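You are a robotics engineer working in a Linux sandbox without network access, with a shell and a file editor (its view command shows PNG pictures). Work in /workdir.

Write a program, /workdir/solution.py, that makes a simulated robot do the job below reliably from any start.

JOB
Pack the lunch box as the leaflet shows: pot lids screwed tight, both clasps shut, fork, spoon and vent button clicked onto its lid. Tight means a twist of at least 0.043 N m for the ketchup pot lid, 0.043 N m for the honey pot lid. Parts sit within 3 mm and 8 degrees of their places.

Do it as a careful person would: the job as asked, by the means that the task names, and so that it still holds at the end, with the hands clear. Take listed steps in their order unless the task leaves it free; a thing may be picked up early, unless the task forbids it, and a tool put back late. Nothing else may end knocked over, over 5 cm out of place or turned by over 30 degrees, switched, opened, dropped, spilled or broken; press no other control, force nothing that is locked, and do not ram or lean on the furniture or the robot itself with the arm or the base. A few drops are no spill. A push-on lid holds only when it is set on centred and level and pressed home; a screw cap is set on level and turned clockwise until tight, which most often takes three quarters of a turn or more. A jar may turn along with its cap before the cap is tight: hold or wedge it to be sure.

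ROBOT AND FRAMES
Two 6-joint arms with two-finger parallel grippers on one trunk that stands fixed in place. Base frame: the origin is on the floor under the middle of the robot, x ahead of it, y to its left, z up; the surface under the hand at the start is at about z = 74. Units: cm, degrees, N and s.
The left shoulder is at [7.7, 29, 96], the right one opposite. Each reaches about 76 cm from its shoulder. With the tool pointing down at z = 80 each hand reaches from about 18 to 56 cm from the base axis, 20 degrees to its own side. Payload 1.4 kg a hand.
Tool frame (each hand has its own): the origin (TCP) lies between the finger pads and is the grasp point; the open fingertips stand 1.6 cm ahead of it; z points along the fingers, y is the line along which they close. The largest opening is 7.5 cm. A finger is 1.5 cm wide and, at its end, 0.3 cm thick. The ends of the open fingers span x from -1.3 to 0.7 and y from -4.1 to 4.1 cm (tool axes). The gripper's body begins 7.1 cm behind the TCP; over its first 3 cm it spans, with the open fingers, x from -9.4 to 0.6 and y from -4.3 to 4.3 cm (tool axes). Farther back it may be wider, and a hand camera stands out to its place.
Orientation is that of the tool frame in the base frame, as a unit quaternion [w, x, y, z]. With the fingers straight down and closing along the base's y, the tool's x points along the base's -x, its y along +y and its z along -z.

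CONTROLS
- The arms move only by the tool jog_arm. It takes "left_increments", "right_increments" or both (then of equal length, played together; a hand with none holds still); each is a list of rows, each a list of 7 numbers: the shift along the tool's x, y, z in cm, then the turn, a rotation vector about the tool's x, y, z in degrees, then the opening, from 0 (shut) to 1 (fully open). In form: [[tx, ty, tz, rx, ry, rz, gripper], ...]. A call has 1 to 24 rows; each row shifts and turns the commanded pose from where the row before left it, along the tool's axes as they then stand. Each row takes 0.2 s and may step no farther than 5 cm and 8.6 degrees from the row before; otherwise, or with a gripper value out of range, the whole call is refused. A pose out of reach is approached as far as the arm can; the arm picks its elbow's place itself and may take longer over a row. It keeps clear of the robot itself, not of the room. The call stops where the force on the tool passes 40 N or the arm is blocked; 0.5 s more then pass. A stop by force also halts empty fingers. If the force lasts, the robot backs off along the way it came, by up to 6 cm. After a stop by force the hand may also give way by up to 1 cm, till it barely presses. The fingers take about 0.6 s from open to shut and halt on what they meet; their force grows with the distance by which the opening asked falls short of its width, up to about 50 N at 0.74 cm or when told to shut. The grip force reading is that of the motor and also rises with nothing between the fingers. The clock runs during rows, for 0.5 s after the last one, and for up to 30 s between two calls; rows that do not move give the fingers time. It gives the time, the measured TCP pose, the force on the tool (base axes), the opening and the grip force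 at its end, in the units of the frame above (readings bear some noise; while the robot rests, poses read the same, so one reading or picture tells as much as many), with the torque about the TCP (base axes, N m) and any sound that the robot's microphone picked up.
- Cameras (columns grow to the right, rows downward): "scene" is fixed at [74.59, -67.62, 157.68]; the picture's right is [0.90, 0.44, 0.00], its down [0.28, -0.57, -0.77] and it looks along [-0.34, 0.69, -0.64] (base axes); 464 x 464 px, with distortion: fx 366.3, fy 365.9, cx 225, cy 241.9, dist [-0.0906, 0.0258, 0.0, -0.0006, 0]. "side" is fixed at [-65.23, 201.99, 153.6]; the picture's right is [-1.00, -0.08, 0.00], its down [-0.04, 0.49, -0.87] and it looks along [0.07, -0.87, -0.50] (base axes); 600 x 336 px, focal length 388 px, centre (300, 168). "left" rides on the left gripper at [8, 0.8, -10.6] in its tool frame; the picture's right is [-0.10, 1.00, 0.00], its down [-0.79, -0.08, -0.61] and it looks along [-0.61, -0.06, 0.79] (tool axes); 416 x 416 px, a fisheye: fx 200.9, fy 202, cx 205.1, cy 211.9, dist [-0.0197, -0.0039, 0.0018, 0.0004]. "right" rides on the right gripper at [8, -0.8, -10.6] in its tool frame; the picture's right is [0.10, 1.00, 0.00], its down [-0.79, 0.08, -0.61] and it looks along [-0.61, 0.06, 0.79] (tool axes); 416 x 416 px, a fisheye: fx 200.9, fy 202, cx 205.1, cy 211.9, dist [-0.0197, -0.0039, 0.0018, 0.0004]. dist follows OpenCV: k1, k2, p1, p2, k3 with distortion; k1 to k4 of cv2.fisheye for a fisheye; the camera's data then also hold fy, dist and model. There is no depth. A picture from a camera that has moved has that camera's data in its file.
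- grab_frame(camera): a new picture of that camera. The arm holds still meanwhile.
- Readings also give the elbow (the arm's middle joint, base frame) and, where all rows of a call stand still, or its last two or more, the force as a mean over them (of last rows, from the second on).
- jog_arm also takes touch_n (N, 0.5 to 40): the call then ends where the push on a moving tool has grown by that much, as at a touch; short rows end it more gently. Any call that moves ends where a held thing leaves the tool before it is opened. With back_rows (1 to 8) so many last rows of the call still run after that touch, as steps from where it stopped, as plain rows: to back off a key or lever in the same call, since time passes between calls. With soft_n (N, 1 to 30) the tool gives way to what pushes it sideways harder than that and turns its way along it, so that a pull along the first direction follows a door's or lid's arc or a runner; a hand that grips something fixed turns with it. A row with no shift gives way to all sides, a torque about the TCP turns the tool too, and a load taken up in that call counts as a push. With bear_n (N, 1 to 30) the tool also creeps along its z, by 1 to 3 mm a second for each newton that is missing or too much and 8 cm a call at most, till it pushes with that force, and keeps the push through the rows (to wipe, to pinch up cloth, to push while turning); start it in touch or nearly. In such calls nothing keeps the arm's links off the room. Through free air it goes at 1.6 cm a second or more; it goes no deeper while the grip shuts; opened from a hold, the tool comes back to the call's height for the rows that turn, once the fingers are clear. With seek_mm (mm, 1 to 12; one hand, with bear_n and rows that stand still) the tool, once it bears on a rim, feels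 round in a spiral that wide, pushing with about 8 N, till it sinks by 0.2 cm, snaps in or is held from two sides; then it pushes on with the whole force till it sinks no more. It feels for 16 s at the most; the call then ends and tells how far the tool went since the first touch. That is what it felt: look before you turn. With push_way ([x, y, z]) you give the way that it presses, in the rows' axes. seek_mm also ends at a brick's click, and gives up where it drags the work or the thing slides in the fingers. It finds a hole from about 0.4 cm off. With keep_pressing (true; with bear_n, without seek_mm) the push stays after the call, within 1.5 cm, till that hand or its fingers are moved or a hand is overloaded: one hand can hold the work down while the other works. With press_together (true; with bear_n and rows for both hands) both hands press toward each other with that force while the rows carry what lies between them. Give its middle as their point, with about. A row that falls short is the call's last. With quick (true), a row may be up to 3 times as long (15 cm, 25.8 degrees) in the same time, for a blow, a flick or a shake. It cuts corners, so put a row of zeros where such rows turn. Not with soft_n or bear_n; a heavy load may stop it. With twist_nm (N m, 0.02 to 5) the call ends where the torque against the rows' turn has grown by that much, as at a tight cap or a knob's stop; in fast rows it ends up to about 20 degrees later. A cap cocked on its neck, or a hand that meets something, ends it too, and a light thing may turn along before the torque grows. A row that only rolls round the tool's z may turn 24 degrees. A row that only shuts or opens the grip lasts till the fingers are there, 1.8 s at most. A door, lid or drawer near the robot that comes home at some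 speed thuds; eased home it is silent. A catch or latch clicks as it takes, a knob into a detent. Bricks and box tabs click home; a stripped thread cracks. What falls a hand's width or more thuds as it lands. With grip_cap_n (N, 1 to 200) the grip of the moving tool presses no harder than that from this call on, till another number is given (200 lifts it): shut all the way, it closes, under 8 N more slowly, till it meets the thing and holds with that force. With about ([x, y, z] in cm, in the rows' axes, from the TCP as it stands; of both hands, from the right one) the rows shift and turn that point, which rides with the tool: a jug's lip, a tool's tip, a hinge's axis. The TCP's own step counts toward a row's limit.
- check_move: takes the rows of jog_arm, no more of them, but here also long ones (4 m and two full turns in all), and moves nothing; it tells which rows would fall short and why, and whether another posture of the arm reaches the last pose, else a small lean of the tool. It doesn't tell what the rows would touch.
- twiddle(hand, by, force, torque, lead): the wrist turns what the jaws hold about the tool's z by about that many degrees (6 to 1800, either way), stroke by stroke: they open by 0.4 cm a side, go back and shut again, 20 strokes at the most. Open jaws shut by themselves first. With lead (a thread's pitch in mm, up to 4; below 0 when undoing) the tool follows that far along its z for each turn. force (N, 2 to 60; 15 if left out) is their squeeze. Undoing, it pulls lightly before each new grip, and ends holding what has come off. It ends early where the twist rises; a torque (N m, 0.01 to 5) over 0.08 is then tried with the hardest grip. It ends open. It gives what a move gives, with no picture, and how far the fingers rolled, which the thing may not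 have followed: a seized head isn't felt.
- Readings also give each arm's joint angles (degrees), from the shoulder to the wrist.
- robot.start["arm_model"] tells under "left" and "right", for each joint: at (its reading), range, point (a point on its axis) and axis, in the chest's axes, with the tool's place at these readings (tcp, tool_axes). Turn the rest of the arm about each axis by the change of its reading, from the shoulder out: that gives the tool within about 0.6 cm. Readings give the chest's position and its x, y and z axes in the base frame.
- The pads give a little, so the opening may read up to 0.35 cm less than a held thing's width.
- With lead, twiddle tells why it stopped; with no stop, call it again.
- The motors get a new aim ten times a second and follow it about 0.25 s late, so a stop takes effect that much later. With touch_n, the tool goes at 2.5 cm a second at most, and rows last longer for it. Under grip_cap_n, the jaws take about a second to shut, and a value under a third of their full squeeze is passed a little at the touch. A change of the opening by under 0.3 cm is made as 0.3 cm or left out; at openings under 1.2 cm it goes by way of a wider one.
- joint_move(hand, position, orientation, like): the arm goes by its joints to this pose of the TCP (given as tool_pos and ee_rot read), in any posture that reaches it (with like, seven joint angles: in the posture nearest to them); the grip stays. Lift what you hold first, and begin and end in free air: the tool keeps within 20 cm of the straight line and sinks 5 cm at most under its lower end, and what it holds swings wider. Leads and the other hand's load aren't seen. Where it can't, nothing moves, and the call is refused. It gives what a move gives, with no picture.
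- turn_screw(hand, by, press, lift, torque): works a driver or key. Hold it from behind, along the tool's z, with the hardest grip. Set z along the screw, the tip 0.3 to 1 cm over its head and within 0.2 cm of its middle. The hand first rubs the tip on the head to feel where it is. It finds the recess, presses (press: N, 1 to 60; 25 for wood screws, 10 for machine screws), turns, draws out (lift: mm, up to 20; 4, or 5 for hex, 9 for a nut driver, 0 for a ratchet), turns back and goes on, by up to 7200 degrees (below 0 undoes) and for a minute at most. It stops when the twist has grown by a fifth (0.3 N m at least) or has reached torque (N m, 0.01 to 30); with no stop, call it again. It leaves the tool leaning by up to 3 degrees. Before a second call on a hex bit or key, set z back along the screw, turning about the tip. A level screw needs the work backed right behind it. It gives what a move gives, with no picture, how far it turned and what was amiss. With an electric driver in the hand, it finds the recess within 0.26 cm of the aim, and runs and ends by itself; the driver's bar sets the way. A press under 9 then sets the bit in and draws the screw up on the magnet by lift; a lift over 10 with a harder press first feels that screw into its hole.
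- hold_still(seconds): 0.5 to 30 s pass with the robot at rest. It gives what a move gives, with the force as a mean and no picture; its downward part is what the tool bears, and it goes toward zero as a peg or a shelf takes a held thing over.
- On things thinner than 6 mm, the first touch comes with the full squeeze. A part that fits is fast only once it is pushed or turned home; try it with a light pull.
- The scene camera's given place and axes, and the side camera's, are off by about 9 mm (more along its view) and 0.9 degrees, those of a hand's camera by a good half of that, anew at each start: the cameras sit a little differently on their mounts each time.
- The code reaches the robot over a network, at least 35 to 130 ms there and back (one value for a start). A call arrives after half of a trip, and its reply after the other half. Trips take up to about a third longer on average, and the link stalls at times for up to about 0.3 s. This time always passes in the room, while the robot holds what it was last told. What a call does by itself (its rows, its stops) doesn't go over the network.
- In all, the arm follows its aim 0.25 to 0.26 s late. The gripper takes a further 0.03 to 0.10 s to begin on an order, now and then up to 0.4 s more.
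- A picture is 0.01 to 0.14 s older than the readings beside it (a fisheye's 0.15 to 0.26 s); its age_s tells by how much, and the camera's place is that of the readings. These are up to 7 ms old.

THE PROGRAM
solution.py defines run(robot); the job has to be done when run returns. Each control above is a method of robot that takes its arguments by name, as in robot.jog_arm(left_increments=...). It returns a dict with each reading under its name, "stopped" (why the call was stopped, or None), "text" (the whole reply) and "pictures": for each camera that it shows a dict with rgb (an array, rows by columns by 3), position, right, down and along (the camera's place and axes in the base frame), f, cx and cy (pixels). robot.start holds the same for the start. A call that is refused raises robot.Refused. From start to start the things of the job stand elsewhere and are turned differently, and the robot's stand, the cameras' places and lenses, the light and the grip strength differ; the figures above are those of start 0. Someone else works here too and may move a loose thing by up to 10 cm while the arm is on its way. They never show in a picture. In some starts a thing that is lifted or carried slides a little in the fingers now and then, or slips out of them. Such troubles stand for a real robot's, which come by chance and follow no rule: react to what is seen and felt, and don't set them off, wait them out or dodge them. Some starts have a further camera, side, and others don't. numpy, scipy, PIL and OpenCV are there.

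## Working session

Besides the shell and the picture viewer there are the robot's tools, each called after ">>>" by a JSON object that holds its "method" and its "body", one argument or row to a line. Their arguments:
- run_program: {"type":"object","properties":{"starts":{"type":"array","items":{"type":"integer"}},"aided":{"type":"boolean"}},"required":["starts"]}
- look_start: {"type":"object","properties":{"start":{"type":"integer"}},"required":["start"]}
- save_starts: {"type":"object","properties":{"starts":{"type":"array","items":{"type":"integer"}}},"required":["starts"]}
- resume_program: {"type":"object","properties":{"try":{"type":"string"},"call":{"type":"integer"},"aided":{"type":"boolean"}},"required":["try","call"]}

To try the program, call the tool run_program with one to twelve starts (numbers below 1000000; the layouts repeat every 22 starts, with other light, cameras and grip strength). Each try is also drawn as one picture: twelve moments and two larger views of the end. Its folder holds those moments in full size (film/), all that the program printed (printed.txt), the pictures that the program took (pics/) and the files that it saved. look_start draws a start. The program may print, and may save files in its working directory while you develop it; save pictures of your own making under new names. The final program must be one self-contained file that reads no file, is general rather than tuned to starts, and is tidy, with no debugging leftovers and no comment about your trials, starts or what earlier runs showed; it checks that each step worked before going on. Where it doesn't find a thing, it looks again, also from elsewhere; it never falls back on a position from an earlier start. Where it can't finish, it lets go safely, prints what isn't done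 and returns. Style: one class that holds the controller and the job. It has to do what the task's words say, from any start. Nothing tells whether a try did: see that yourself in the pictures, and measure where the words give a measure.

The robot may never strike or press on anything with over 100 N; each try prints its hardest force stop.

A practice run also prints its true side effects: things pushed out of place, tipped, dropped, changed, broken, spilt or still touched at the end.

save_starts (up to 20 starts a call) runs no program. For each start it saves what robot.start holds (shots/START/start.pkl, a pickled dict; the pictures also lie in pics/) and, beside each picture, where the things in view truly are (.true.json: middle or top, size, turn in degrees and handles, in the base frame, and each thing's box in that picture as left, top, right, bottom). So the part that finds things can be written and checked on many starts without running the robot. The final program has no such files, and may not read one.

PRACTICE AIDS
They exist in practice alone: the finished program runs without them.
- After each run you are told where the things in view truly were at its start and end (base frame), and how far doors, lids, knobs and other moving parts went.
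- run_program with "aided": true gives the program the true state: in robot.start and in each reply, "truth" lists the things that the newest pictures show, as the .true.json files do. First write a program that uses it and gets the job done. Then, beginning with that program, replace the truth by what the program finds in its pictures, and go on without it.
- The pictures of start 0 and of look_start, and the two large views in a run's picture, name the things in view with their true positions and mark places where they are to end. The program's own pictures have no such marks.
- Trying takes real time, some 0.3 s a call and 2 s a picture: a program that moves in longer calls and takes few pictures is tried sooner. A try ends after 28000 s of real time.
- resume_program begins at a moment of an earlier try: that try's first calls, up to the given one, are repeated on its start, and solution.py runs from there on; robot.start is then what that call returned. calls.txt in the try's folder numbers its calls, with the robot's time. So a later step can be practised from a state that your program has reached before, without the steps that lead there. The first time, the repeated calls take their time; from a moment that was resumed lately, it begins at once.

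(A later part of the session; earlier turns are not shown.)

```bash
cd /workdir && cat src/d_control.py src/j_handle.py
```

```text
class LunchPacker:
    """Drives both arms by what their cameras show, and packs the box step by step."""

    def __init__(self, robot):
        self.robot = robot
        self.arms = [Record(hand=hand, slots=slice(30 * i, 30 * i + 30), mount=nominal_mount(hand), q=None,
                            way=np.zeros(6), play=JOINT_PLAY.copy(), moves=0, opening=WIDEST, held=None,
                            gains=np.ones(3), home=True)
                     for i, hand in enumerate(SIDE)]
        self.state = np.r_[ERRORS_MEAN.ravel(), ERRORS_MEAN.ravel()]
        self.doubt = np.diag(np.r_[ERRORS_SPREAD.ravel(), ERRORS_SPREAD.ravel(), np.ones(6)] ** 2)
        self.box, self.parts, self.mat = thing("box", None), [], None
        self.clicks, self.clasps, self.lid_on = 0, {1: CLASP_OPEN, -1: CLASP_OPEN}, []
        self.steps, self.doubtful, self.station, self.surveys, self.sweeps = list(STEPS), [], None, 0, 0
        self.read(robot.start)
        for arm in self.arms:
            arm.aim = arm.q.copy()

    # ------------------------------------------------------------ moving

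    def read(self, reply):
        self.reply = reply
        self.clicks += reply["text"].lower().count("click")
        for arm in self.arms:
            w, *xyz = reply[arm.hand + "_ee_rot"]
            T = pose(reply[arm.hand + "_tool_pos"], Rotation.from_quat([*xyz, w]).as_matrix())
            q = np.delete(reply[arm.hand + "_joint angles"], 2)
            J = jacobian(arm.hand, q) / READING_NOISE[:, None]
            q += np.linalg.solve(J.T @ J + np.eye(6) / 0.035 ** 2, J.T @ (gap(T, forward(arm.hand, q)) / READING_NOISE))
            if arm.q is not None:
                arm.way = np.clip(arm.way + (q - arm.q) / 0.2, -1, 1)
            arm.q, arm.width = q, reply[arm.hand + "_width"]
            arm.force = np.array(reply.get(arm.hand + "_mean force", reply[arm.hand + "_wrist_force"]))

    def errors(self, arm):
        return self.state[arm.slots].reshape(5, 6)

    def tool(self, arm):
        """The true pose of the tool, as far as it is known."""
        return true_tool(arm.hand, arm.q, arm.way, self.errors(arm))

    def joints(self, arm, T, margin=0.0):
        """The joint readings for a true tool pose; None where it is out of reach."""
        q = true_joints(arm.hand, T, self.errors(arm))
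        return q if q is not None and allowed(q, margin) else None

    @staticmethod
    def rows(arm, aims):
        """The rows that take the arm's command through these joint angles."""
        rows = []
        for aim in np.clip(np.reshape(aims, (-1, 6)), JOINT_LOW - 3, JOINT_HIGH + 1):
            step = gap(forward(arm.hand, aim), forward(arm.hand, arm.aim))
            count = int(max(norm(step[:3]) / 4.6, norm(step[3:]) / 8.0)) + 1
            poses = [forward(arm.hand, q) for q in np.linspace(arm.aim, aim, count + 1)]
            rows += map(increment, poses, poses[1:])
            arm.aim = aim
        return rows

    def send(self, *moves, rest=2, **options):
        """Plays (arm, joint aims) pairs together; tells whether the robot stopped early."""
        plans = [(arm, self.rows(arm, aims)) for arm, aims in moves]
        count = max(len(rows) for _, rows in plans) + rest
        for first in range(0, count, 24):
            self.read(self.robot.jog_arm(**options, **{
                arm.hand + "_increments": [row + [float(np.clip(arm.opening / WIDEST, 0, 1))]
                                           for row in (rows + [[0.0] * 6] * count)[first:min(first + 24, count)]]
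                for arm, rows in plans}))
            stopped = self.reply["stopped"] or "out of reach" in self.reply["text"]
            for arm, _ in plans:
                if stopped:
                    arm.aim, arm.moves = arm.q.copy(), 0
                if arm.held and arm.opening <= KINDS[arm.held.name].shut \
                        and (arm.width < 0.6 * arm.held.span or "left the tool" in str(stopped)):
                    self.lose(arm)
            if stopped:
                return True
        return False

    def too_near(self, arm, poses):
        """Whether the robot would hold the hand back from its own body on the way through these true poses."""
        poses = [forward(arm.hand, arm.aim)] + [forward(arm.hand, rough_joints(arm.hand, T, self.errors(arm))) for T in poses]
        rows = [row + [arm.opening / WIDEST] for row in map(increment, poses, poses[1:])]
        return "robot's body" in self.robot.check_move(**{arm.hand + "_increments": rows})["text"]

    def lose(self, arm):
        part, arm.held = arm.held, None
        if part is not self.box:
            part.T = self.tool(arm) @ part.in_hand
        raise LookupError(f"the {part.name} has slipped out of the fingers")

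    def led(self, arm, path):
        """Joint aims that run ahead of the path by what the joints' friction holds back."""
        aims, last, lead = [], arm.q, np.clip(arm.aim - arm.q, -arm.play, arm.play)
        slack, way = self.errors(arm)[2], arm.way
        for q in path:
            change = q - slack * way - last
            moves = np.abs(change) > 0.08
            way = np.where(moves, np.sign(change), way)
            lead = np.where(moves, way * arm.play, lead)
            last = np.where(moves, q - slack * way, last)
            aims.append(last + lead)
        arm.expected = last
        return aims

    def line(self, arm, start, end, pace):
        """Joint angles along a straight line of the tool, easing off at both ends."""
        first, last = (true_joints(arm.hand, T, self.errors(arm)) for T in (start, end))
        if last is None:
            raise RuntimeError("a place is out of reach")
        first = arm.q if first is None else first
        speeds = np.full(6, min(3 * pace, 7))
        speeds[2] = min(speeds[2], 0.13 * (min(first[2], last[2]) - 12))  # a straight elbow is hard to steer
        count = int(max(norm(end[:3, 3] - start[:3, 3]) / pace, np.abs((last - first) / speeds).max())) + 1
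        count += count // 3
        path = []
        for k in range(1, count + 1):
            part = k / count - 0.25 * np.sin(2 * np.pi * k / count) / np.pi
            blend = first + (last - first) * part
            T = true_tool(arm.hand, blend, 0, self.errors(arm))
            T[:3, 3] = start[:3, 3] + (end[:3, 3] - start[:3, 3]) * part
            q = self.joints(arm, T)
            path.append(blend if q is None else q)
        return path

    def route(self, arm, poses, pace):
        path, start = [], self.tool(arm)
        for end in poses:
            path += self.line(arm, start, end, pace)
            start = end
        return arm, self.led(arm, path)

    def go(self, arm, *poses, pace=3.0, **options):
        """Moves the tool through true poses, `pace` cm to a row."""
        return self.send(self.route(arm, poses, pace), **options)

    def glide(self, arm, *poses, pace=4.5):
        """Moves through free air, and learns from where the arm comes to rest how it trails its command."""
        start = arm.q.copy()
        if self.go(arm, *poses, pace=pace, rest=2 if self.joints(arm, poses[-1])[2] > 50 else 4):
            self.send((arm, []), rest=5)
            if self.go(arm, *poses[-2:], pace=1.5) and norm(gap(self.tool(arm), poses[-1])[:3]) > 2:
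                raise LookupError("something is in the hand's way")
        miss = np.clip(arm.q - arm.expected, -1.5, 1.5)
        arm.moves += 1
        arm.aim = arm.aim + miss / min(arm.moves, 6)
        if arm.moves > 3:
            far = np.abs(arm.q - start) > 3
            arm.play = np.clip(arm.play - 0.1 * miss * arm.way * far, 0.5 * JOINT_PLAY, 1.8 * JOINT_PLAY)

    def nudge(self, arm, change):
        """Turns joints by small angles, taking up their friction; the others are eased so that they stay put."""
        start, way, lead = arm.q.copy(), np.sign(change), arm.aim - arm.q
        ahead = np.maximum(0.85 * np.abs(change), 0.1) + np.clip(lead * way, 0.5 * arm.play, 2.5 * arm.play)
        self.send((arm, [arm.q + np.where(way, way * ahead, np.clip(lead, -0.4 * arm.play, 0.4 * arm.play))]), rest=1)
        went = np.sign(arm.q - start) * (np.abs(arm.q - start) > 0.15)  # such joints stand just behind their aims
        arm.aim = arm.aim + 0.4 * np.abs(went) * (arm.q + went * arm.play - arm.aim)

    def shortfall(self, arm, goal, point):
        """How the shoulder and the wrist have to turn to bring a point of the tool where the goal has it."""
        tool = self.tool(arm)
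        J = shifted_origin(tool[:3, :3] @ point) @ jacobian(arm.hand, arm.q)
        miss = gap(goal @ pose(point), tool @ pose(point))
        change = np.zeros(6)
        change[[1, 3, 4, 5]] = np.linalg.solve(J[np.ix_([0, 1, 2, 5], [1, 3, 4, 5])], miss[[0, 1, 2, 5]])
        return change, J

    def poise(self, arm, goal, point, tolerance, height=0.45, by=()):
        """Stands the tool just over its goal, so that the shoulder alone can bring it down there.

        A single joint keeps to its arc whatever the friction does, and the wrist trims most finely.
        """
        q = self.joints(arm, goal)
        if q is None:
            raise RuntimeError("a place is out of reach")
        q[1] += height / jacobian(arm.hand, q)[2, 1]
        self.go(arm, *by, true_tool(arm.hand, q, 0, self.errors(arm)), pace=1.3, rest=1)
        self.trim(arm, goal, point, tolerance)

    def trim(self, arm, goal, point, tolerance):
        for count in range(10):
            change, J = self.shortfall(arm, goal, point)
            change[:3] = 0
            change[np.abs(change) * (norm(J[:3].T) + 0.12 * np.abs(J[5])) < tolerance] = 0
            if count and not change.any():
                break
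            self.nudge(arm, change)

    def sink(self, arm, goal, point, tries=2):
        """Brings the tool down by the shoulder; tells how far over the goal it stays."""
        for _ in range(tries):
            change, J = self.shortfall(arm, goal, point)
            if -0.2 < -change[1] * J[2, 1] < 0.07:
                break
            self.nudge(arm, change * (0, 1, 0, 0, 0, 0))
        return self.above(arm, goal, point)

    def above(self, arm, goal, point):
        return (carry(self.tool(arm), point) - carry(goal, point))[2]

    @staticmethod
    def strain(arm, q, force, point):
        """How far the aims have to lie beyond joint angles q to push with a force at a point of the tool."""
        J = shifted_origin(forward(arm.hand, q)[:3, :3] @ point) @ jacobian(arm.hand, q)
        return np.degrees(J[:3].T @ force) / 100 / STIFFNESS

    def bearing(self, arm, q, force, point):
        """The joint aims with which the arm, standing at q, pushes so in spite of its friction."""
        extra = self.strain(arm, q, force, point)
        return q + extra + np.clip(extra, -arm.play, arm.play)

    def grip(self, arm, opening, squeeze=200, rest=2):
        arm.opening = opening
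        return self.send((arm, [arm.q]), rest=rest, grip_cap_n=squeeze)
    # ------------------------------------------------------------ handling the parts

    def among(self, view, part):
        """The view with all that may hide the part as its blockers."""
        near = self.where(part)[:3, 3] if part is not view.arm.held else view.tool[:3, 3]
        blockers = own_body(view)
        for name, T in self.things(part, view.arm.held):
            away = beside(name, carry(inv(T), near))
            if name == "box":
                blockers += [(body, T) for body in BOX_WALLS + BOX_RIBS + self.box_bodies()[1:]]
            elif away < 12 and not (name.endswith("cup") and away < 0):
                blockers += [(body, T) for body in KINDS[name].bodies]
        return Record(**{**vars(view), "blockers": blockers})

    def lowest(self, arm, T):
        points = gripper_points(0.0)
        if arm.held:
            points = np.concatenate([points, carry(arm.held.in_hand, sole(arm.held.name))])
        return carry(T, points)[:, 2].min()

    def travel(self, arm, T):
        """Takes the tool to T, no higher than it must to clear what lies on the way."""
        here = self.tool(arm)
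        way = np.linspace(here[:3, 3], T[:3, 3], 16)
        width = 7 + (KINDS[arm.held.name].size[0] / 2 if arm.held else 0)
        top = max([MAT] + [place[2, 3] + KINDS[name].size[2] for name, place in self.things(arm.held)
                           if beside(name, carry(inv(place), way)).min() < width])
        rises = [top + 2.0 - self.lowest(arm, end) for end in (here, T)]
        poses = [self.within_reach(arm, moved(end, rise * Z)) for end, rise in zip((here, T), rises) if rise > 0.4]
        self.glide(arm, *poses, self.within_reach(arm, T), pace=3.0 if arm.held else 4.5)

    def look_from(self, arm, T):
        """A picture from pose T, or from as much farther ahead as the camera needs to see past the robot's body."""
        T = moved(T, max(ROBOT_FRONT - carry(T, CAMERA_AT)[0], 0) * X)
        if norm(gap(T, self.tool(arm))) > 0.5:
            self.travel(arm, T)
        return self.look(arm)

    def locate(self, part, view):
        """Finds a lying part anew from close by."""
        if part.packed is not None:
            return self.inspect(part, view)
        if spacing(part.name, part.T, [("box", self.box.T)]) < 8:
            self.sight_box(view)
        views = [self.among(view, part)]
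        found = self.fit_lying(part.name, part.T, views, (16, 12, 8, 5, 3))
        if found.support < 0.8:
            found = max([found] + [self.fit_lying(part.name, moved(part.T, rot(angle * Z) @ X), views, (10, 7, 5, 3))
                                   for angle in range(0, 360, 60)], key=rating)
        self.note("locate", part.name, gap(found.T, part.T), lean(found.T), found.support, found.miss, view=view, part=(part.name, found.T))
        if found.support < 0.5:
            raise LookupError(f"the {part.name} is not where it was")
        part.T = found.T

    def inspect(self, part, *views):
        """Finds anew how a part lies in or on the box; its height and lean show only in two views."""
        sights = []
        for view in views:
            into_box, view = inv(self.seen_box(view)), self.among(view, part)
            view.T, view.blockers = into_box @ view.T, [(body, into_box @ T) for body, T in view.blockers]
            sights.append((view, KINDS[part.name].bodies))
        spread = (0.5, 0.5, 0.3, 3, 3, 5) if len(views) > 1 else (0.5, 0.5, 0.06, 0.5, 0.5, 5)
        found = fit(sights, part.packed, spread, (10, 7, 5, 3, 2, 2), bloom=BLOOM)
        for view in views: self.note("inspect", part.name, gap(found.T, part.packed), found.support, found.miss, view.support, view=view, part=(part.name, self.box.T @ found.T))
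        if found.support < 0.35:
            part.T, part.packed = self.where(part), None
            raise LookupError(f"the {part.name} is not in its place")
        part.packed = found.T
        return found.support

    def seen_box(self, view):
        """The box's pose as seen from a view, looking farther and farther from where it stood."""
        before = self.doubt.copy()
        for shift in (1.2, 11, 0):
            box = self.sight_box(view)
            if box is not None:
                return box
            self.note("nobox", view.support, view=view)
            self.loosen_box(shift, 3 + shift)
        self.doubt = before
        raise LookupError("the box is not where it was")

    def measure(self, arm, view, slide, twist=1.5):
        """Finds how the held part sits in the fingers: about as it did, or else where it has slid to."""
        part, view = arm.held, self.among(view, arm.held)
        axes, before = np.kron(np.eye(2), view.tool[:3, :3]), view.tool @ arm.held.in_hand
        leeway = np.array([slide, 0.05 * twist, slide, twist, slide * (40 if KINDS[part.name].period else 8), twist])
        spread = axes @ np.diag(leeway ** 2) @ axes.T
        shapes = squashed(part.name, np.sign(inv(part.in_hand)[1, 3]) * part.name.endswith("cup"))

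        def best(starts, spread, reaches):
            return max((fit([(view, bodies)], start, spread, reaches, before, BLOOM)
                        for bodies in shapes for start in starts), key=rating)
        found = best([before], spread, (16, 12, 8, 5, 3, 2, 2) if twist > 2 else (8, 5, 3, 2, 2))
        change = gap(found.T, before)
        plain = norm(change[:3]) > 0.2 + slide or found.support < 0.45
        if plain or found.support < 0.8 or np.abs(axes.T @ change / leeway).max() > 1.8:
            slid = best([moved(before, -drop * Z) for drop in (0, 0.6, 1.2)],
                        spread + np.diag(np.square([0.1, 0.1, 0.6, 3, 3, 1])), (12, 8, 5, 3, 2, 2))
            self.note("slid?", gap(inv(view.tool) @ slid.T, part.in_hand), rating(slid), rating(found))
            found = slid if rating(slid) > rating(found) + (-0.03 if plain else 0.1) else found
        self.note("measure", part.name, gap(inv(view.tool) @ found.T, part.in_hand), found.support, found.miss,
                  view=view, part=(part.name, found.T))
        if found.support < 0.33:
            raise LookupError(f"the {part.name} does not sit well in the fingers")
        part.in_hand = inv(view.tool) @ found.T

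    def allowed_plan(self, part, putting):
        """The easiest plan whose hold the robot allows."""
        for _ in range(60):
            plan = self.plan(part, putting)
            if plan.cost == np.inf:
                break
            goal = self.where(part) @ holds(part.name).tools[plan.grip, plan.take]
            if berth(goal) > 4 or not self.too_near(plan.arm, [moved(goal, HOVER * Z), goal, moved(goal, -0.5 * X)]):
                return plan
            self.note("refused", part.name, berth(goal))
            part.refused.append((plan.side, plan.grip, plan.take))
        raise RuntimeError(f"the {part.name} is out of reach")

    def approach(self, part, putting):
        """Plans how to take a part and looks at it from over there, until plan and picture agree."""
        ways = holds(part.name)
        for _ in range(4):
            plan, before = self.allowed_plan(part, putting), self.where(part)
            self.note("PLAN", part.name, plan.arm.hand, plan.cost, 180 - lean(ways.grips[plan.grip]), plan.room)
            self.use(plan.arm)
            plan.arm.opening = min(ways.spans[plan.grip] + 0.2 + 1.1 * plan.room, WIDEST)
            view = self.look_from(plan.arm, moved(before @ ways.tools[plan.grip, plan.take], HOVER * Z))
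            if part is self.box:
                self.seen_box(view)
            else:
                self.locate(part, view)
            effort, room = self.taking(part)
            if norm(gap(self.where(part), before)[:3]) < 2 and room[plan.grip, plan.take] > 0.5 * plan.room \
                    and effort[plan.side, plan.grip, plan.take] < np.inf:
                break
        return plan

    def pick(self, part, putting):
        """Takes a part in the way that best suits where it is to go; gives the plan."""
        kind, ways, plan = KINDS[part.name], holds(part.name), self.approach(part, putting)
        arm, T = plan.arm, self.where(part)
        T, grip = T @ ways.turns[plan.take], ways.grips[plan.grip]
        goal = T @ grip
        above = moved(goal, max(kind.size[2] - kind.tips + 0.7, 2) * Z)
        across = [moved(goal, HOVER * Z)] if norm(gap(goal, self.tool(arm))[:2]) > 2 else []
        self.poise(arm, goal, TIP * Z, 0.15, 0.35, by=across + [above])
        if self.sink(arm, moved(goal, 0.05 * Z), TIP * Z) > 0.3 and self.sink(arm, goal, TIP * Z) > 0.45:
            raise LookupError(f"the fingers do not get down beside the {part.name}")
        self.note("down", gap(self.tool(arm), goal))
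        self.grip(arm, kind.shut, kind.squeeze, rest=8 if kind.shut else 4)
        self.note("picked", gap(self.tool(arm), goal), arm.width, self.reply[arm.hand + "_grasp_force"])
        span = ways.spans[plan.grip]
        if not kind.width - 0.7 < arm.width < span + 0.7 or self.reply[arm.hand + "_grasp_force"] < 0.7:
            raise LookupError(f"the fingers missed the {part.name}")
        part.in_hand = nudged(inv(grip), gap(inv(self.tool(arm)) @ T, inv(grip)) * (1, 0, 1, 0, 1, 0))
        if ways.skews[plan.grip]:  # the fingers turn it toward square as they close
            turn = ways.skews[plan.grip] * (1 - ramp(arm.width, kind.width, span))
            pivot = pose(carry(grip, TIP * Z))
            part.in_hand = part.in_hand @ pivot @ pose(turn=turn * Z) @ inv(pivot)
        part.T, part.packed, part.span, part.refused, arm.held = T, None, arm.width, [], part
        return plan

    def lift(self, arm, height=4.0):
        self.go(arm, self.within_reach(arm, moved(self.tool(arm), height * Z)), pace=1.8, rest=0)

    def sighted(self, arm, place, slide):
        """The tool pose that brings the held part to a place in the box, by a new picture of both."""
        view = self.look(arm)
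        self.seen = self.seen_box(view)
        self.measure(arm, view, slide)
        return self.seen @ place @ inv(arm.held.in_hand)

    def astray(self, arm, place):
        """How far the held part is from a place in the box."""
        return gap(inv(self.seen) @ self.tool(arm) @ arm.held.in_hand, place)

    def push(self, arm, forces, point, q=None):
        """Pushes down with these forces in turn, one to a row."""
        q = arm.q.copy() if q is None else q
        return self.send((arm, [self.bearing(arm, q, -force * Z, point) for force in forces]), rest=0)

    def release(self, arm, room):
        """Opens the fingers as far as there is room."""
        part = arm.held
        part.T, arm.held = self.tool(arm) @ part.in_hand, None
        self.grip(arm, max(KINDS[part.name].width + 0.25 + min(room, 1.0), 1.25))

    def rise(self, arm, height):
        """Draws the fingers out along their length, and then up until their tips are at a height."""
        out = self.within_reach(arm, self.tool(arm) @ pose(-1.8 * Z))
        self.go(arm, out, self.within_reach(arm, moved(out, max(height - self.lowest(arm, out), 0.5) * Z)), pace=1.5)

    def set_aside(self, part, spot):
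        plan = self.pick(part, spot.effort)
        self.lift(plan.arm)
        self.set_down(plan.arm, spot.T @ holds(part.name).turns[plan.put], 1.5 if holds(part.name).square[plan.grip] else 6)
        self.locate(part, self.look_from(plan.arm, self.tool(plan.arm)))

    def set_down(self, arm, T, twist=0.0):
        """Stands the held part at T; given how far it may be twisted in the fingers, looks at it first."""
        part = arm.held
        self.travel(arm, moved(T @ inv(part.in_hand), 2.5 * Z))
        if twist:
            self.measure(arm, self.look(arm), 0.15, twist)
        goal = T @ inv(part.in_hand)
        self.poise(arm, goal, part.in_hand[:3, 3], 0.3 if twist else 0.05, 0.3)
        self.sink(arm, moved(goal, -0.1 * Z), part.in_hand[:3, 3])
        self.release(arm, 1.0)
        self.rise(arm, MAT + 5)
```

```bash
cd /workdir && cat src/g_survey.py src/h_find.py src/i_plan.py
```

```text
    # ------------------------------------------------------------ the first survey

    def balance(self, arm, views):
        """Takes the camera's colour cast out of its pictures, and finds its mount."""
        mean = np.mean([view.picture["rgb"][view.valid].mean(0) for view in views], 0)
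        arm.gains = np.array([0.98, 1.0, 0.885]) * mean[1] / mean
        for view in views:
            view.gains = np.float32(arm.gains)
        self.fit_mount(arm, views)
        for view in views:
            self.placed(view)

    def spot_box(self, views):
        """The box's rough pose, up to a half turn; None if it does not show."""
        teal = mapper(views, MAT + 3)(lambda view: tint(view, "teal")) > 0.5
        patch = largest_patch(cv2.morphologyEx(np.uint8(teal), cv2.MORPH_OPEN, np.ones((9, 9))))
        return pose((*patch[0], MAT), patch[1] * Z) if patch and patch[2] > 18 and patch[3] > 10 else None

    def loosen_box(self, shift=3.0, turn=6.0):
        """Forgets exactly where the box stands."""
        self.doubt[-6:] = self.doubt[:, -6:] = 0
        self.doubt[-6:, -6:] = np.diag([shift, shift, 0.02, 0.05, 0.05, turn]) ** 2

    def sight_box(self, view):
        """Fits the box in a view and learns from it; gives its pose as seen from there, or None."""
        spread = self.box_doubt(self.placed(view))[1]
        view.blockers += [(body, self.where(lid)) for lid in self.named("box lid") for body in [LID_PLATE]
                          if lid.packed is not None and not self.lid_on]
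        sights, start = [(view, self.box_bodies() + self.lid_on)], self.box.T
        unsure = np.sqrt(np.diag(spread)[:2])
        if norm(unsure) > 1.5:
            shares = np.linspace(-1, 1, 3 if unsure.max() < 7 else 7)
            trials = [fit(sights, moved(start, (i * unsure[0], j * unsure[1], 0)), spread, (24, 16, 10, 6, 3), start)
                      for i in shares for j in shares]
            start = max(trials, key=lambda found: found.support * found.count).T
        reaches = (16, 12, 8, 6, 4, 3, 2, 2) if norm(unsure) > 0.5 else (5, 3, 2, 2)
        found = fit(sights, start, spread, reaches, self.box.T)
        view.support = found.support, found.count
        if found.support < (0.6 if norm(unsure) > 0.5 else 0.42) or found.count < 40:
            hidden = norm(unsure) < 0.5 and found.length <= 90
            return self.box.T if hidden else None
        from_tool = inv(view.tool) @ found.T
        self.learn(view, found)
        return self.placed(view).tool @ from_tool

    def box_bodies(self):
        return [BOX_SHELL] + BOX_LUGS + clasp(1, self.clasps[1]) + clasp(-1, self.clasps[-1])

    def calibrate(self, views):
        """Learns the arms' errors from views of the box, the nearest first."""
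        views = sorted(views, key=lambda view: norm(view.T[:3, 3] - self.box.T[:3, 3]))
        self.state = np.r_[ERRORS_MEAN.ravel(), ERRORS_MEAN.ravel()]
        for shift in (4.0, 1.0):
            self.doubt = np.diag(np.r_[ERRORS_SPREAD.ravel(), ERRORS_SPREAD.ravel(), np.ones(6)] ** 2)
            self.loosen_box(shift)
            missed = [view for view in views if self.sight_box(view) is None]
            missed = [view for view in missed if self.sight_box(view) is None]
        for view in views:
            self.placed(view)
        return len(missed) < len(views) / 3

    def box_moved(self, views):
        """Whether some view shows the box elsewhere than the others; the more surveys it takes, the more leniently."""
        fits = [fit([(self.placed(view), self.box_bodies())], self.box.T, self.box_doubt(view)[1], (5, 3, 2, 2)) for view in views]
        self.note("agree", *["%d/%d" % (found.support * 100, found.length) for found in fits])
        return any(found.length > 60 and found.support < 0.6 - 0.13 * self.surveys for found in fits)

    def overview(self, arm):
        """Pictures of the table from high over the arm's side of it."""
        side, views = SIDE[arm.hand], []
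        for x, y, turn, pitch in ((34, 40, -10, 0), (51, 43, -15, 14), (54, 28, 0, 18), (47, 10, 0, 14), (35, 10, 10, 0)):
            place = (x, y * side, 97)
            self.glide(arm, self.within_reach(arm, pose(place, self.over(arm, place, turn * side, pitch)), 45))
            views.append(self.look(arm))
        return views

    def circle_box(self, arm):
        """Pictures of the box from postures as different as may be."""
        views = []
        for distance, turn, pitch in ((25, -45, 20), (21, 10, 24), (28, 60, 8), (23, -5, 2)):
            T = self.vantage(arm, self.box.T[:3, 3] + 3 * Z, distance, turn * SIDE[arm.hand], pitch)
            self.glide(arm, self.within_reach(arm, moved(T, max(86 - T[2, 3], 0) * Z), 45))
            views.append(self.look(arm))
        return views

    def sweep_mat(self, arm):
        """Pictures of the arm's half of the mat from nearer by, from other places each time."""
        views, side = [], SIDE[arm.hand]
        shift = (0, 5, -5)[self.sweeps // 2 % 3]
        self.sweeps += 1
        for along, ahead in ((37, 9), (21, 9), (5, 9), (5, -9), (21, -9), (37, -9)):
            point = self.mat[:3, 3] + rot((heading(self.mat) - 90) * Z) @ (ahead, side * (along + shift), 1)
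            T = self.vantage(arm, point, 22, 4 * shift * side, 4 + 0.7 * max(point[0] - 38, 0))
            T = moved(T, (max(ROBOT_FRONT + 6 - T[0, 3], 0), 0, max(87 - T[2, 3], 0)))
            self.glide(arm, self.within_reach(arm, T, 45))
            views.append(self.look(arm))
        self.glide(arm, self.home(arm))
        return views

    def survey(self):
        """Calibrates both arms and finds the mat, the box and the parts."""
        self.send(*[self.route(arm, [self.home(arm)], 4.5) for arm in self.arms])
        wide, near, spots = [], [], []
        self.surveys += 1
        for arm in self.arms[::-1]:
            views = self.overview(arm)
            self.balance(arm, views)
            wide += views
            self.box.T = self.spot_box(views)
            if self.box.T is None:
                raise LookupError("the box is not to be seen")
            spots.append(self.box.T[:3, 3])
            near += self.circle_box(arm)
            self.glide(arm, self.home(arm))
        self.box.T = pose(np.mean(spots, 0), self.box.T[:3, :3])
        if not self.calibrate(wide + near) or self.box_moved(wide + near):
            raise LookupError("the pictures of the box do not agree")
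        self.find_mat(wide + near)
        if self.ring_end(wide + near) < 0:
            self.box.T = self.box.T @ pose(turn=180 * Z)
        near = self.sweep_mat(self.arms[0]) + self.sweep_mat(self.arms[1])
        if self.box_moved(near):
            raise LookupError("the box has been moved")
        parts = [thing(step.name, None) for step in STEPS]
        missing = self.search(parts, wide + near)
        if missing:
            raise LookupError("not to be seen: " + ", ".join(part.name for part in missing))
        first, second = (part.T for part in parts if part.name == "divider")
        self.parts = parts + [thing("rack", pose((*(first + second)[:2, 3] / 2, MAT), heading(first) * Z))]

    def look_again(self):
        """Finds the box and the loose parts anew, after something has moved."""
        views = []
        for arm in self.arms:
            views += self.overview(arm) + self.sweep_mat(arm)
        for view in sorted(views, key=lambda view: norm(view.T[:3, 3] - self.box.T[:3, 3]))[3::-1]:
            self.seen_box(view)
        for part in self.search([part for part in self.loose() if part.name != "rack"], views):
            self.note("missing", part.name, part.T[:3, 3])
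            local = inv(self.box.T) @ part.T
            if part.step and beside("box", local[:3, 3]) < 0:
                part.packed = pose((*local[:2, 3], part.step.place[2, 3]), heading(local) * Z)

    def named(self, name):
        return [part for part in self.parts if part.name == name]

    def loose(self):
        return [part for part in self.parts if part.packed is None]
    # ------------------------------------------------------------ finding the parts

    def find_mat(self, views):
        def beige(view):
            red, green, blue = channels(view)
            warmth = (red - blue) / (green + 1)
            return np.where((np.abs(warmth - 0.08) < 0.24) & (red > 0.85 * green), ramp(warmth, 0.0, 0.15), 0.5)
        self.mat = next(candidates("mat", mapper(views, MAT)(beige), np.arange(78, 102, 0.5)), None)
        if self.mat is None:
            raise LookupError("the mat is not to be seen")

    def off_mat(self, points):
        return beside("mat", carry(inv(self.mat), points))

    def ring_end(self, views):
        """Above zero if the rings lie toward the box's x, below zero if they lie the other way."""
        angles = np.radians(np.arange(0, 360, 10))
        circle = np.c_[np.cos(angles), np.sin(angles), 0 * angles]
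        total = 0.0
        for view in views:
            eye = view.T[:3, 3]
            walls = [(body, self.box.T) for body in BOX_WALLS] + view.blockers
            for end in (1, -1):
                rings = carry(self.box.T, [np.concatenate([circle * radius + (7.8 * end, side, 0.6) for side in (3.6, -3.6)])
                                           for radius in np.arange(1.7, 2.9, 0.1)])
                pixels = project(view, rings)
                free = np.min([entry(body, T, eye, unit(rings[6] - eye)) for body, T in walls], 0) > norm(rings[6] - eye)
                shade = np.log(sample(channels(view)[1], pixels) + 5)
                ridge = np.minimum(np.abs(np.diff(shade, 2, 0)).sum(0), 0.6)[free & in_picture(view, pixels[6])]
                total += end * ridge.mean() if len(ridge) > 20 else 0
        return total

    def rests(self, name, T):
        """The poses in which a part may lie at T, flat or leaning on the mat's edge, and how unsure each is."""
        level = pose((*T[:2, 3], 0), heading(T) * Z)
        if name == "divider":
            return [(moved(level, (MAT + 0.5) * Z), np.array([1, 1, 0.15, 0.5, 0.5, 8]))]
        points, planes = carry(level, sole(name)), []
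        outside = self.off_mat(points)
        rows = np.c_[np.ones(len(points)), (points - level[:3, 3])[:, :2]]
        for edge in (0, 0.8, -0.8):
            ground = np.where(outside < edge, MAT, TABLE)
            plane = ground[0] * X if np.ptp(ground) == 0 else linprog(X, -rows, -ground, bounds=(None, None)).x
            if all(norm((plane - other) * (1, 8, 8)) > 0.5 for other in planes):
                planes.append(plane)
        return [(pose((*T[:2, 3], z), rot(np.degrees([dy, -dx, 0])) @ level[:3, :3]),
                 np.array([1, 1, 0.2, 5, 5, 8] if np.hypot(dx, dy) > 0.01 else [1, 1, 0.1, 0.5, 0.5, 8]))
                for z, dx, dy in planes if np.hypot(dx, dy) < 0.7] or [(moved(level, MAT * Z), np.array([1, 1, 0.4, 5, 5, 8]))]

    def fit_lying(self, name, T, views, reaches):
        """Fits a part that lies near T, in whichever way of resting suits the pictures best."""
        sights = [(view, KINDS[name].bodies) for view in views]
        prior, spread = self.rests(name, T)[0]
        T = fit(sights, T, spread + (0, 0, 0.1, 0, 0, 0), reaches, prior).T
        found = max((fit(sights, prior, spread, (5, 3, 2, 2), bloom=BLOOM) for prior, spread in self.rests(name, T)), key=rating)
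        found.T[2, 3] += max(TABLE - carry(found.T, sole(name))[:, 2].min(), 0)
        return found

    def showing(self, views, point, count):
        """The nearest views in which nothing known hides the point."""
        def shows(view):
            way = point - view.T[:3, 3]
            return in_picture(view, project(view, point[None]))[0] and all(
                entry(body, T, view.T[:3, 3], unit(way)[None])[0] > norm(way) for body, T in view.blockers)
        return sorted(filter(shows, views), key=lambda view: norm(point - view.T[:3, 3]))[:count]

    def examine(self, name, T, views):
        """Fits a kind near T in several views, and rates how much it looks the part."""
        bodies = KINDS[name].bodies
        views = self.showing(views, carry(T, KINDS[name].size[2] * 0.7 * Z), 6)
        if len(views) < 2:
            return thing(name, T)
        T = self.fit_lying(name, T, views, (10, 7, 5, 3)).T
        ratings = [rating(fit([(view, bodies)], T, (0.12, 0.12, 0.05, 0.5, 0.5, 0.5), (3, 2))) for view in views]
        afloat = max(min(abs(T[2, 3] - prior[2, 3]) for prior, _ in self.rests(name, T)) - 0.2, 0)
        return thing(name, T, np.mean(ratings) / (1 + (afloat / 0.7) ** 2))

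    def sightings(self, names, views, known):
        """All that may be a part of one of these names, apart from the known things."""
        level, found = None, []
        for name in sorted(set(names), key=lambda name: KINDS[name].size[2]):
            kind = KINDS[name]
            if level != round(0.7 * kind.size[2]):
                level = round(0.7 * kind.size[2])
                average = mapper(views, MAT + level)
            votes = average(lambda view: tint(view, kind.colour))
            others = [other for other in known if (name, other.name) != ("divider", "rack")]
            places = [T for T in candidates(name, votes, range(0, 180 if kind.period else 1, 5))
                      if self.off_mat(T[:3, 3]) < 16 and not any(overlaps(other, name, T) for other in others)]
            found += [self.examine(name, self.rests(name, T)[0][0] @ pose(turn=turn * Z), views)
                      for T in places[:12 if kind.colour in ("yellow", "cream", "amber") else 3 + 2 * names.count(name)]
                      for turn in ((0, 180) if kind.period == 360 else (0,))]
        return found

    def search(self, parts, views):
        """Finds the parts outside the box, for choice where they were or near there; gives the missing ones."""
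        for view in views:
            self.placed(view).blockers.append((BOX_SHELL, self.box.T))
        known, wanted, found = [self.box] + self.named("rack"), [], []
        for part in parts:
            if part.T is not None:
                found.append(self.examine(part.name, part.T, views))
                if found[-1].rating > 0.6 and norm(gap(found[-1].T, part.T)[:2]) < 2:
                    part.T = found.pop().T
                    known.append(part)
                    continue
            wanted.append(part)
        spots = []
        for seen in sorted(found + self.sightings([part.name for part in wanted], views, known), key=lambda seen: -seen.rating):
            spot = next((spot for spot in spots if overlaps(next(iter(spot.values())), seen.name, seen.T)), None)
            if spot is None:
                spots.append({seen.name: seen})
            else:
                spot.setdefault(seen.name, seen)

        def likelihood(part, spot):
            seen = spot.get(part.name)
            if seen is None or part.T is None:
                return seen.rating if seen else 0
            return seen.rating * (0.8 - 0.3 * ramp(norm(gap(seen.T, part.T)[:2]), 12, 25))
        ratings = np.reshape([likelihood(part, spot) for part in wanted for spot in spots], (len(wanted), len(spots)))
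        ratings[ratings < 0.27] = 0
        matches = {i: k for i, k in zip(*linear_sum_assignment(-ratings)) if ratings[i, k]}
        for i, k in matches.items():
            self.note("found", wanted[i].name, spots[k][wanted[i].name].T[:3, 3], spots[k][wanted[i].name].rating)
            wanted[i].T, wanted[i].refused = spots[k][wanted[i].name].T, []
        return [part for i, part in enumerate(wanted) if i not in matches]
    # ------------------------------------------------------------ planning

    def where(self, part):
        return part.T if part.packed is None else self.box.T @ part.packed

    def things(self, *but):
        """The names and poses of all known things, but for the given ones."""
        return [(part.name, self.where(part)) for part in (self.box, *self.parts)
                if not any(part is other for other in but)]

    def room(self, name, T, things):
        """For each hold of a part at T, how far the hand stays beside all that is as high as it is."""
        points = carry(T, holds(name).points)
        room, low = np.full(points.shape[:-1], 1.5), points[..., 2] < MAT + 8.2
        points, least = points[low], room[low]
        depth = np.where(self.off_mat(points) < 0.2, MAT, TABLE) - points[:, 2]
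        least[depth > -0.05] = 0.15
        least[(depth > 0.6) | (points[:, 2] < TABLE)] = -1
        for other, place in things:
            if beside(other, carry(inv(place), T[:3, 3])) < 14 + KINDS[name].size[0] / 3:
                local = carry(inv(place), points)
                for item in KINDS[other].prisms:
                    under = local[:, 2] < item.size[2] + 0.1
                    away = rounded_distance(local[under] - item.at, item.size, item.corner)
                    least[under] = np.minimum(least[under], np.abs(away) - item.wall / 2 if item.wall else away)
        room[low] = least
        return room.min(-1)

    def effort(self, name, poses, room=1.5, grips=slice(None)):
        """How awkward each hold of a part at one or many poses is for each arm; infinite if it cannot be.

        The axes of the result are those of the poses, then arm, grip and turn.
        """
        tools, costs = poses[..., None, None, :, :] @ holds(name).tools[grips], []
        clear = berth(tools)
        common = 0.25 / (np.maximum(room, 0) + 0.05) - 0.16 + holds(name).costs[grips, None] / 2 \
            + (np.maximum(1.5 - clear, 0) / 1.2) ** 2
        common = np.where((np.asarray(room) > 0.1) & (clear > -1), common, np.inf)
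        for arm in self.arms:
            low, high = (rough_joints(arm.hand, tools + np.outer((0, 0, lift, 0), (0, 0, 0, 1)), self.errors(arm))
                         for lift in (0, HOVER))
            cost = (np.maximum(62 - high[..., 2], 0) / 20) ** 2 + (np.maximum(np.abs(low[..., 5]) - 70, 0) / 40) ** 2 \
                + (low[..., 5] / 200) ** 2
            costs.append(np.where(allowed(low, 4) & allowed(high, 4), cost + common, np.inf))
        return np.stack(costs, -3)

    def seating(self, step, boxes, room):
        """The effort of putting a step's part in its place, for one or many poses of the box."""
        square = holds(step.name).square
        effort = np.full((*boxes.shape[:-2], 2, *room.shape), np.inf)
        effort[..., square, :] = step.care * self.effort(step.name, boxes @ moved(step.place, step.drop * Z),
                                                         room[square], square)
        if step.way == "screw":  # the hand needs play to turn it clockwise
            return np.max([np.roll(effort, k, -1) for k in range(4)], 0)
        return effort

    def seat_room(self, step):
        packed = [(other.name, self.box.T @ other.place) for other in STEPS[:[id(s) for s in STEPS].index(id(step))]
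                  if not (step.way == "screw" and other.name == step.on)]
        return self.room(step.name, self.box.T @ moved(step.place, step.drop * Z), [("box", self.box.T)] + packed)

    def taking(self, part):
        """The effort of each hold of a part where it lies, and the room that the hand has there."""
        room = self.room(part.name, self.where(part), self.things(part))
        effort = self.effort(part.name, self.where(part), room)
        for hold in part.refused:
            effort[hold] = np.inf
        return effort, room

    def plan(self, part, putting):
        """The easiest way for one arm to take a part and put it down, given the effort of the latter."""
        taking, room = self.taking(part)
        costs = taking.min(-1) + putting.min(-1)
        arm, grip = np.unravel_index(np.argmin(costs), costs.shape)
        take, put = np.argmin(taking[arm, grip]), np.argmin(putting[arm, grip])
        return Record(cost=costs[arm, grip], arm=self.arms[arm], side=arm, grip=grip, take=take, put=put, room=room[grip, take])

    def spot(self, part, step, box, keep_clear=(), patience=np.inf):
        """A free place on the mat where a part can be set down and from which it can go into the box.

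        The latter counts for no more than `patience`.
        """
        name, kind = part.name, KINDS[part.name]
        things = self.things(part) + list(keep_clear)
        taking = self.taking(part)[0].min(-1)
        seating = self.seating(step, box, self.seat_room(step)).min(-1)
        poses = np.array([pose(turn=turn * Z) for turn in range(0, kind.period or 1, 30)])
        places = np.array([pose((x, y, 0)) for x in np.arange(-35, 36, 1.25) for y in np.arange(-15, 16, 1.25)])
        poses = (self.mat @ places[:, None] @ poses).reshape(-1, 4, 4)
        base = footprint(name) * (0.65 if kind.size[0] > 11 else 1)
        poses = poses[self.off_mat(carry_all(poses, base)).max(-1) < -0.8 - min(kind.corner, 1.5)]
        space = np.minimum(spacing(name, poses, things), 4)
        poses, crowding = poses[space > 0.9], 3 / space[space > 0.9] ** 2
        best = Record(cost=np.inf)
        if not len(poses):
            return best

        def cost(effort, grips=slice(None)):
            there, onward = ((end[:, grips] + effort.min(-1)).min((-2, -1)) for end in (taking, seating))
            return there + np.minimum(onward, patience)
        few = np.unique([np.argsort(end)[:, :4] for end in (taking, seating)])
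        costs = crowding + np.concatenate([cost(self.effort(name, batch, grips=few), few)
                                           for batch in np.array_split(poses, len(poses) // 200 + 1)])
        for k in np.argsort(costs)[:25]:
            if costs[k] < best.cost - 0.2:
                effort = self.effort(name, poses[k], self.room(name, poses[k], things))
                if cost(effort) + crowding[k] < best.cost:
                    best = Record(cost=cost(effort) + crowding[k], T=poses[k], effort=effort)
        return best

    def choose(self, step):
        """The part for a step, the place it has to go by if one hand cannot do it all, and the effort."""
        seating = self.seating(step, self.box.T, self.seat_room(step))
        part = min((part for part in self.named(step.name) if part.step is None or part.step is step),
                   key=lambda part: (part.step is None, self.plan(part, seating).cost))
        cost = self.plan(part, seating).cost
        if cost > 2 * seating.min() + 3:
            spot = self.spot(part, step, self.box.T)
            if spot.cost + 2 < cost:
                return part, spot, spot.cost + HANDING_OVER
        return part, None, cost

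    def parking(self, goal):
        """Yields each part that is in the box's way, the long ones first, with a place for it."""
        for part in sorted(self.loose(), key=lambda part: -KINDS[part.name].size[0]):
            if self.in_the_way(part, goal[None])[0]:
                step = next(step for step in STEPS if step.name == part.name)
                yield part, self.spot(part, step, goal, self.sweep(goal), 8)

    def rehearse(self, goal):
        """The effort of the whole job with the box at this place, by going through it in thought."""
        box, parts = self.box, self.parts
        self.box, self.parts = Record(**vars(box)), [Record(**vars(part)) for part in parts]
        total = 0.0
        for part, spot in self.parking(goal):
            total += min(spot.cost, HOPELESS) + PARKING
            part.T = getattr(spot, "T", part.T)
        self.box.T = goal
        for step in self.steps:
            part, _, cost = self.choose(step)
            total += min(cost, HOPELESS)
            part.step, part.packed = step, step.place
        self.box, self.parts = box, parts
        return total

    def sweep(self, goal):
        return [("box", between(self.box.T, goal, part)) for part in np.linspace(0, 1, 6)]

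    def in_the_way(self, part, goals):
        """Whether a part is in the box's way to each of the goals."""
        shares = np.linspace(0, 1, 5)[:, None, None, None]
        poses = shares * goals + (1 - shares) * self.box.T
        space = spacing("box", poses, [(part.name, part.T)])
        return (space.min(0) < np.minimum(space[0] - 0.3, 1.0)) | (space[-1] < np.minimum(space[0] - 0.3, 1.8))

    def workplace(self):
        """Where the box is best packed: in easy reach, with few parts to be moved aside or handed over."""
        square = 90 * np.sign(heading(self.box.T))
        goals = np.array([pose((x, y, MAT), (square + turn) * Z) for x in np.arange(40, 53, 1.5)
                          for y in np.arange(-12, 13, 2) for turn in (-24, -12, 0, 12, 24)])
        goals = goals[self.off_mat(carry_all(goals, footprint("box") * (0.8, 1, 1))).max(-1) < -1.2]
        for part in self.loose():
            if part.name in ("rack", "divider"):
                goals = goals[~self.in_the_way(part, goals)]
        goals = np.concatenate([goals, [self.box.T]])
        costs = sum(PARKING * (3 if part.name == "box lid" else 1) * self.in_the_way(part, goals) for part in self.loose())
        taking = self.taking(self.box)[0].min(-1)
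        costs = costs + np.r_[(taking + self.effort("box", goals[:-1]).min(-1)).min((1, 2)) / 2 + PARKING, 0]
        waiting = [part for part in self.parts if part.packed is None or part.step is self.steps[0]]
        for step in self.steps:
            part = waiting.pop([part.name for part in waiting].index(step.name))
            taking, room = self.taking(part)[0].min(-1), self.seat_room(step)
            seating = np.concatenate([self.seating(step, batch, room).min(-1) for batch in np.array_split(goals, 6)])
            handed = min(taking.min(), 20) + seating.min((1, 2)) + HANDING_OVER * (3 if part.name == "box lid" else 1)
            costs = costs + np.minimum(np.minimum((taking + seating).min((1, 2)), handed), HOPELESS)
        trials = []
        while len(trials) < 10 and costs.min() < min([np.inf] + [total - 12 for total, _ in trials]):
            goal = goals[np.argmin(costs)]
            trials.append((self.rehearse(goal), goal))
            self.note("workplace", goal[:2, 3], heading(goal), costs.min(), trials[-1][0])
            costs[norm((goals - goal)[:, :2, 3]) + 14 * norm((goals - goal)[:, :2, 0]) < 4] = np.inf
        return min(trials, key=lambda trial: trial[0])[1]
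```

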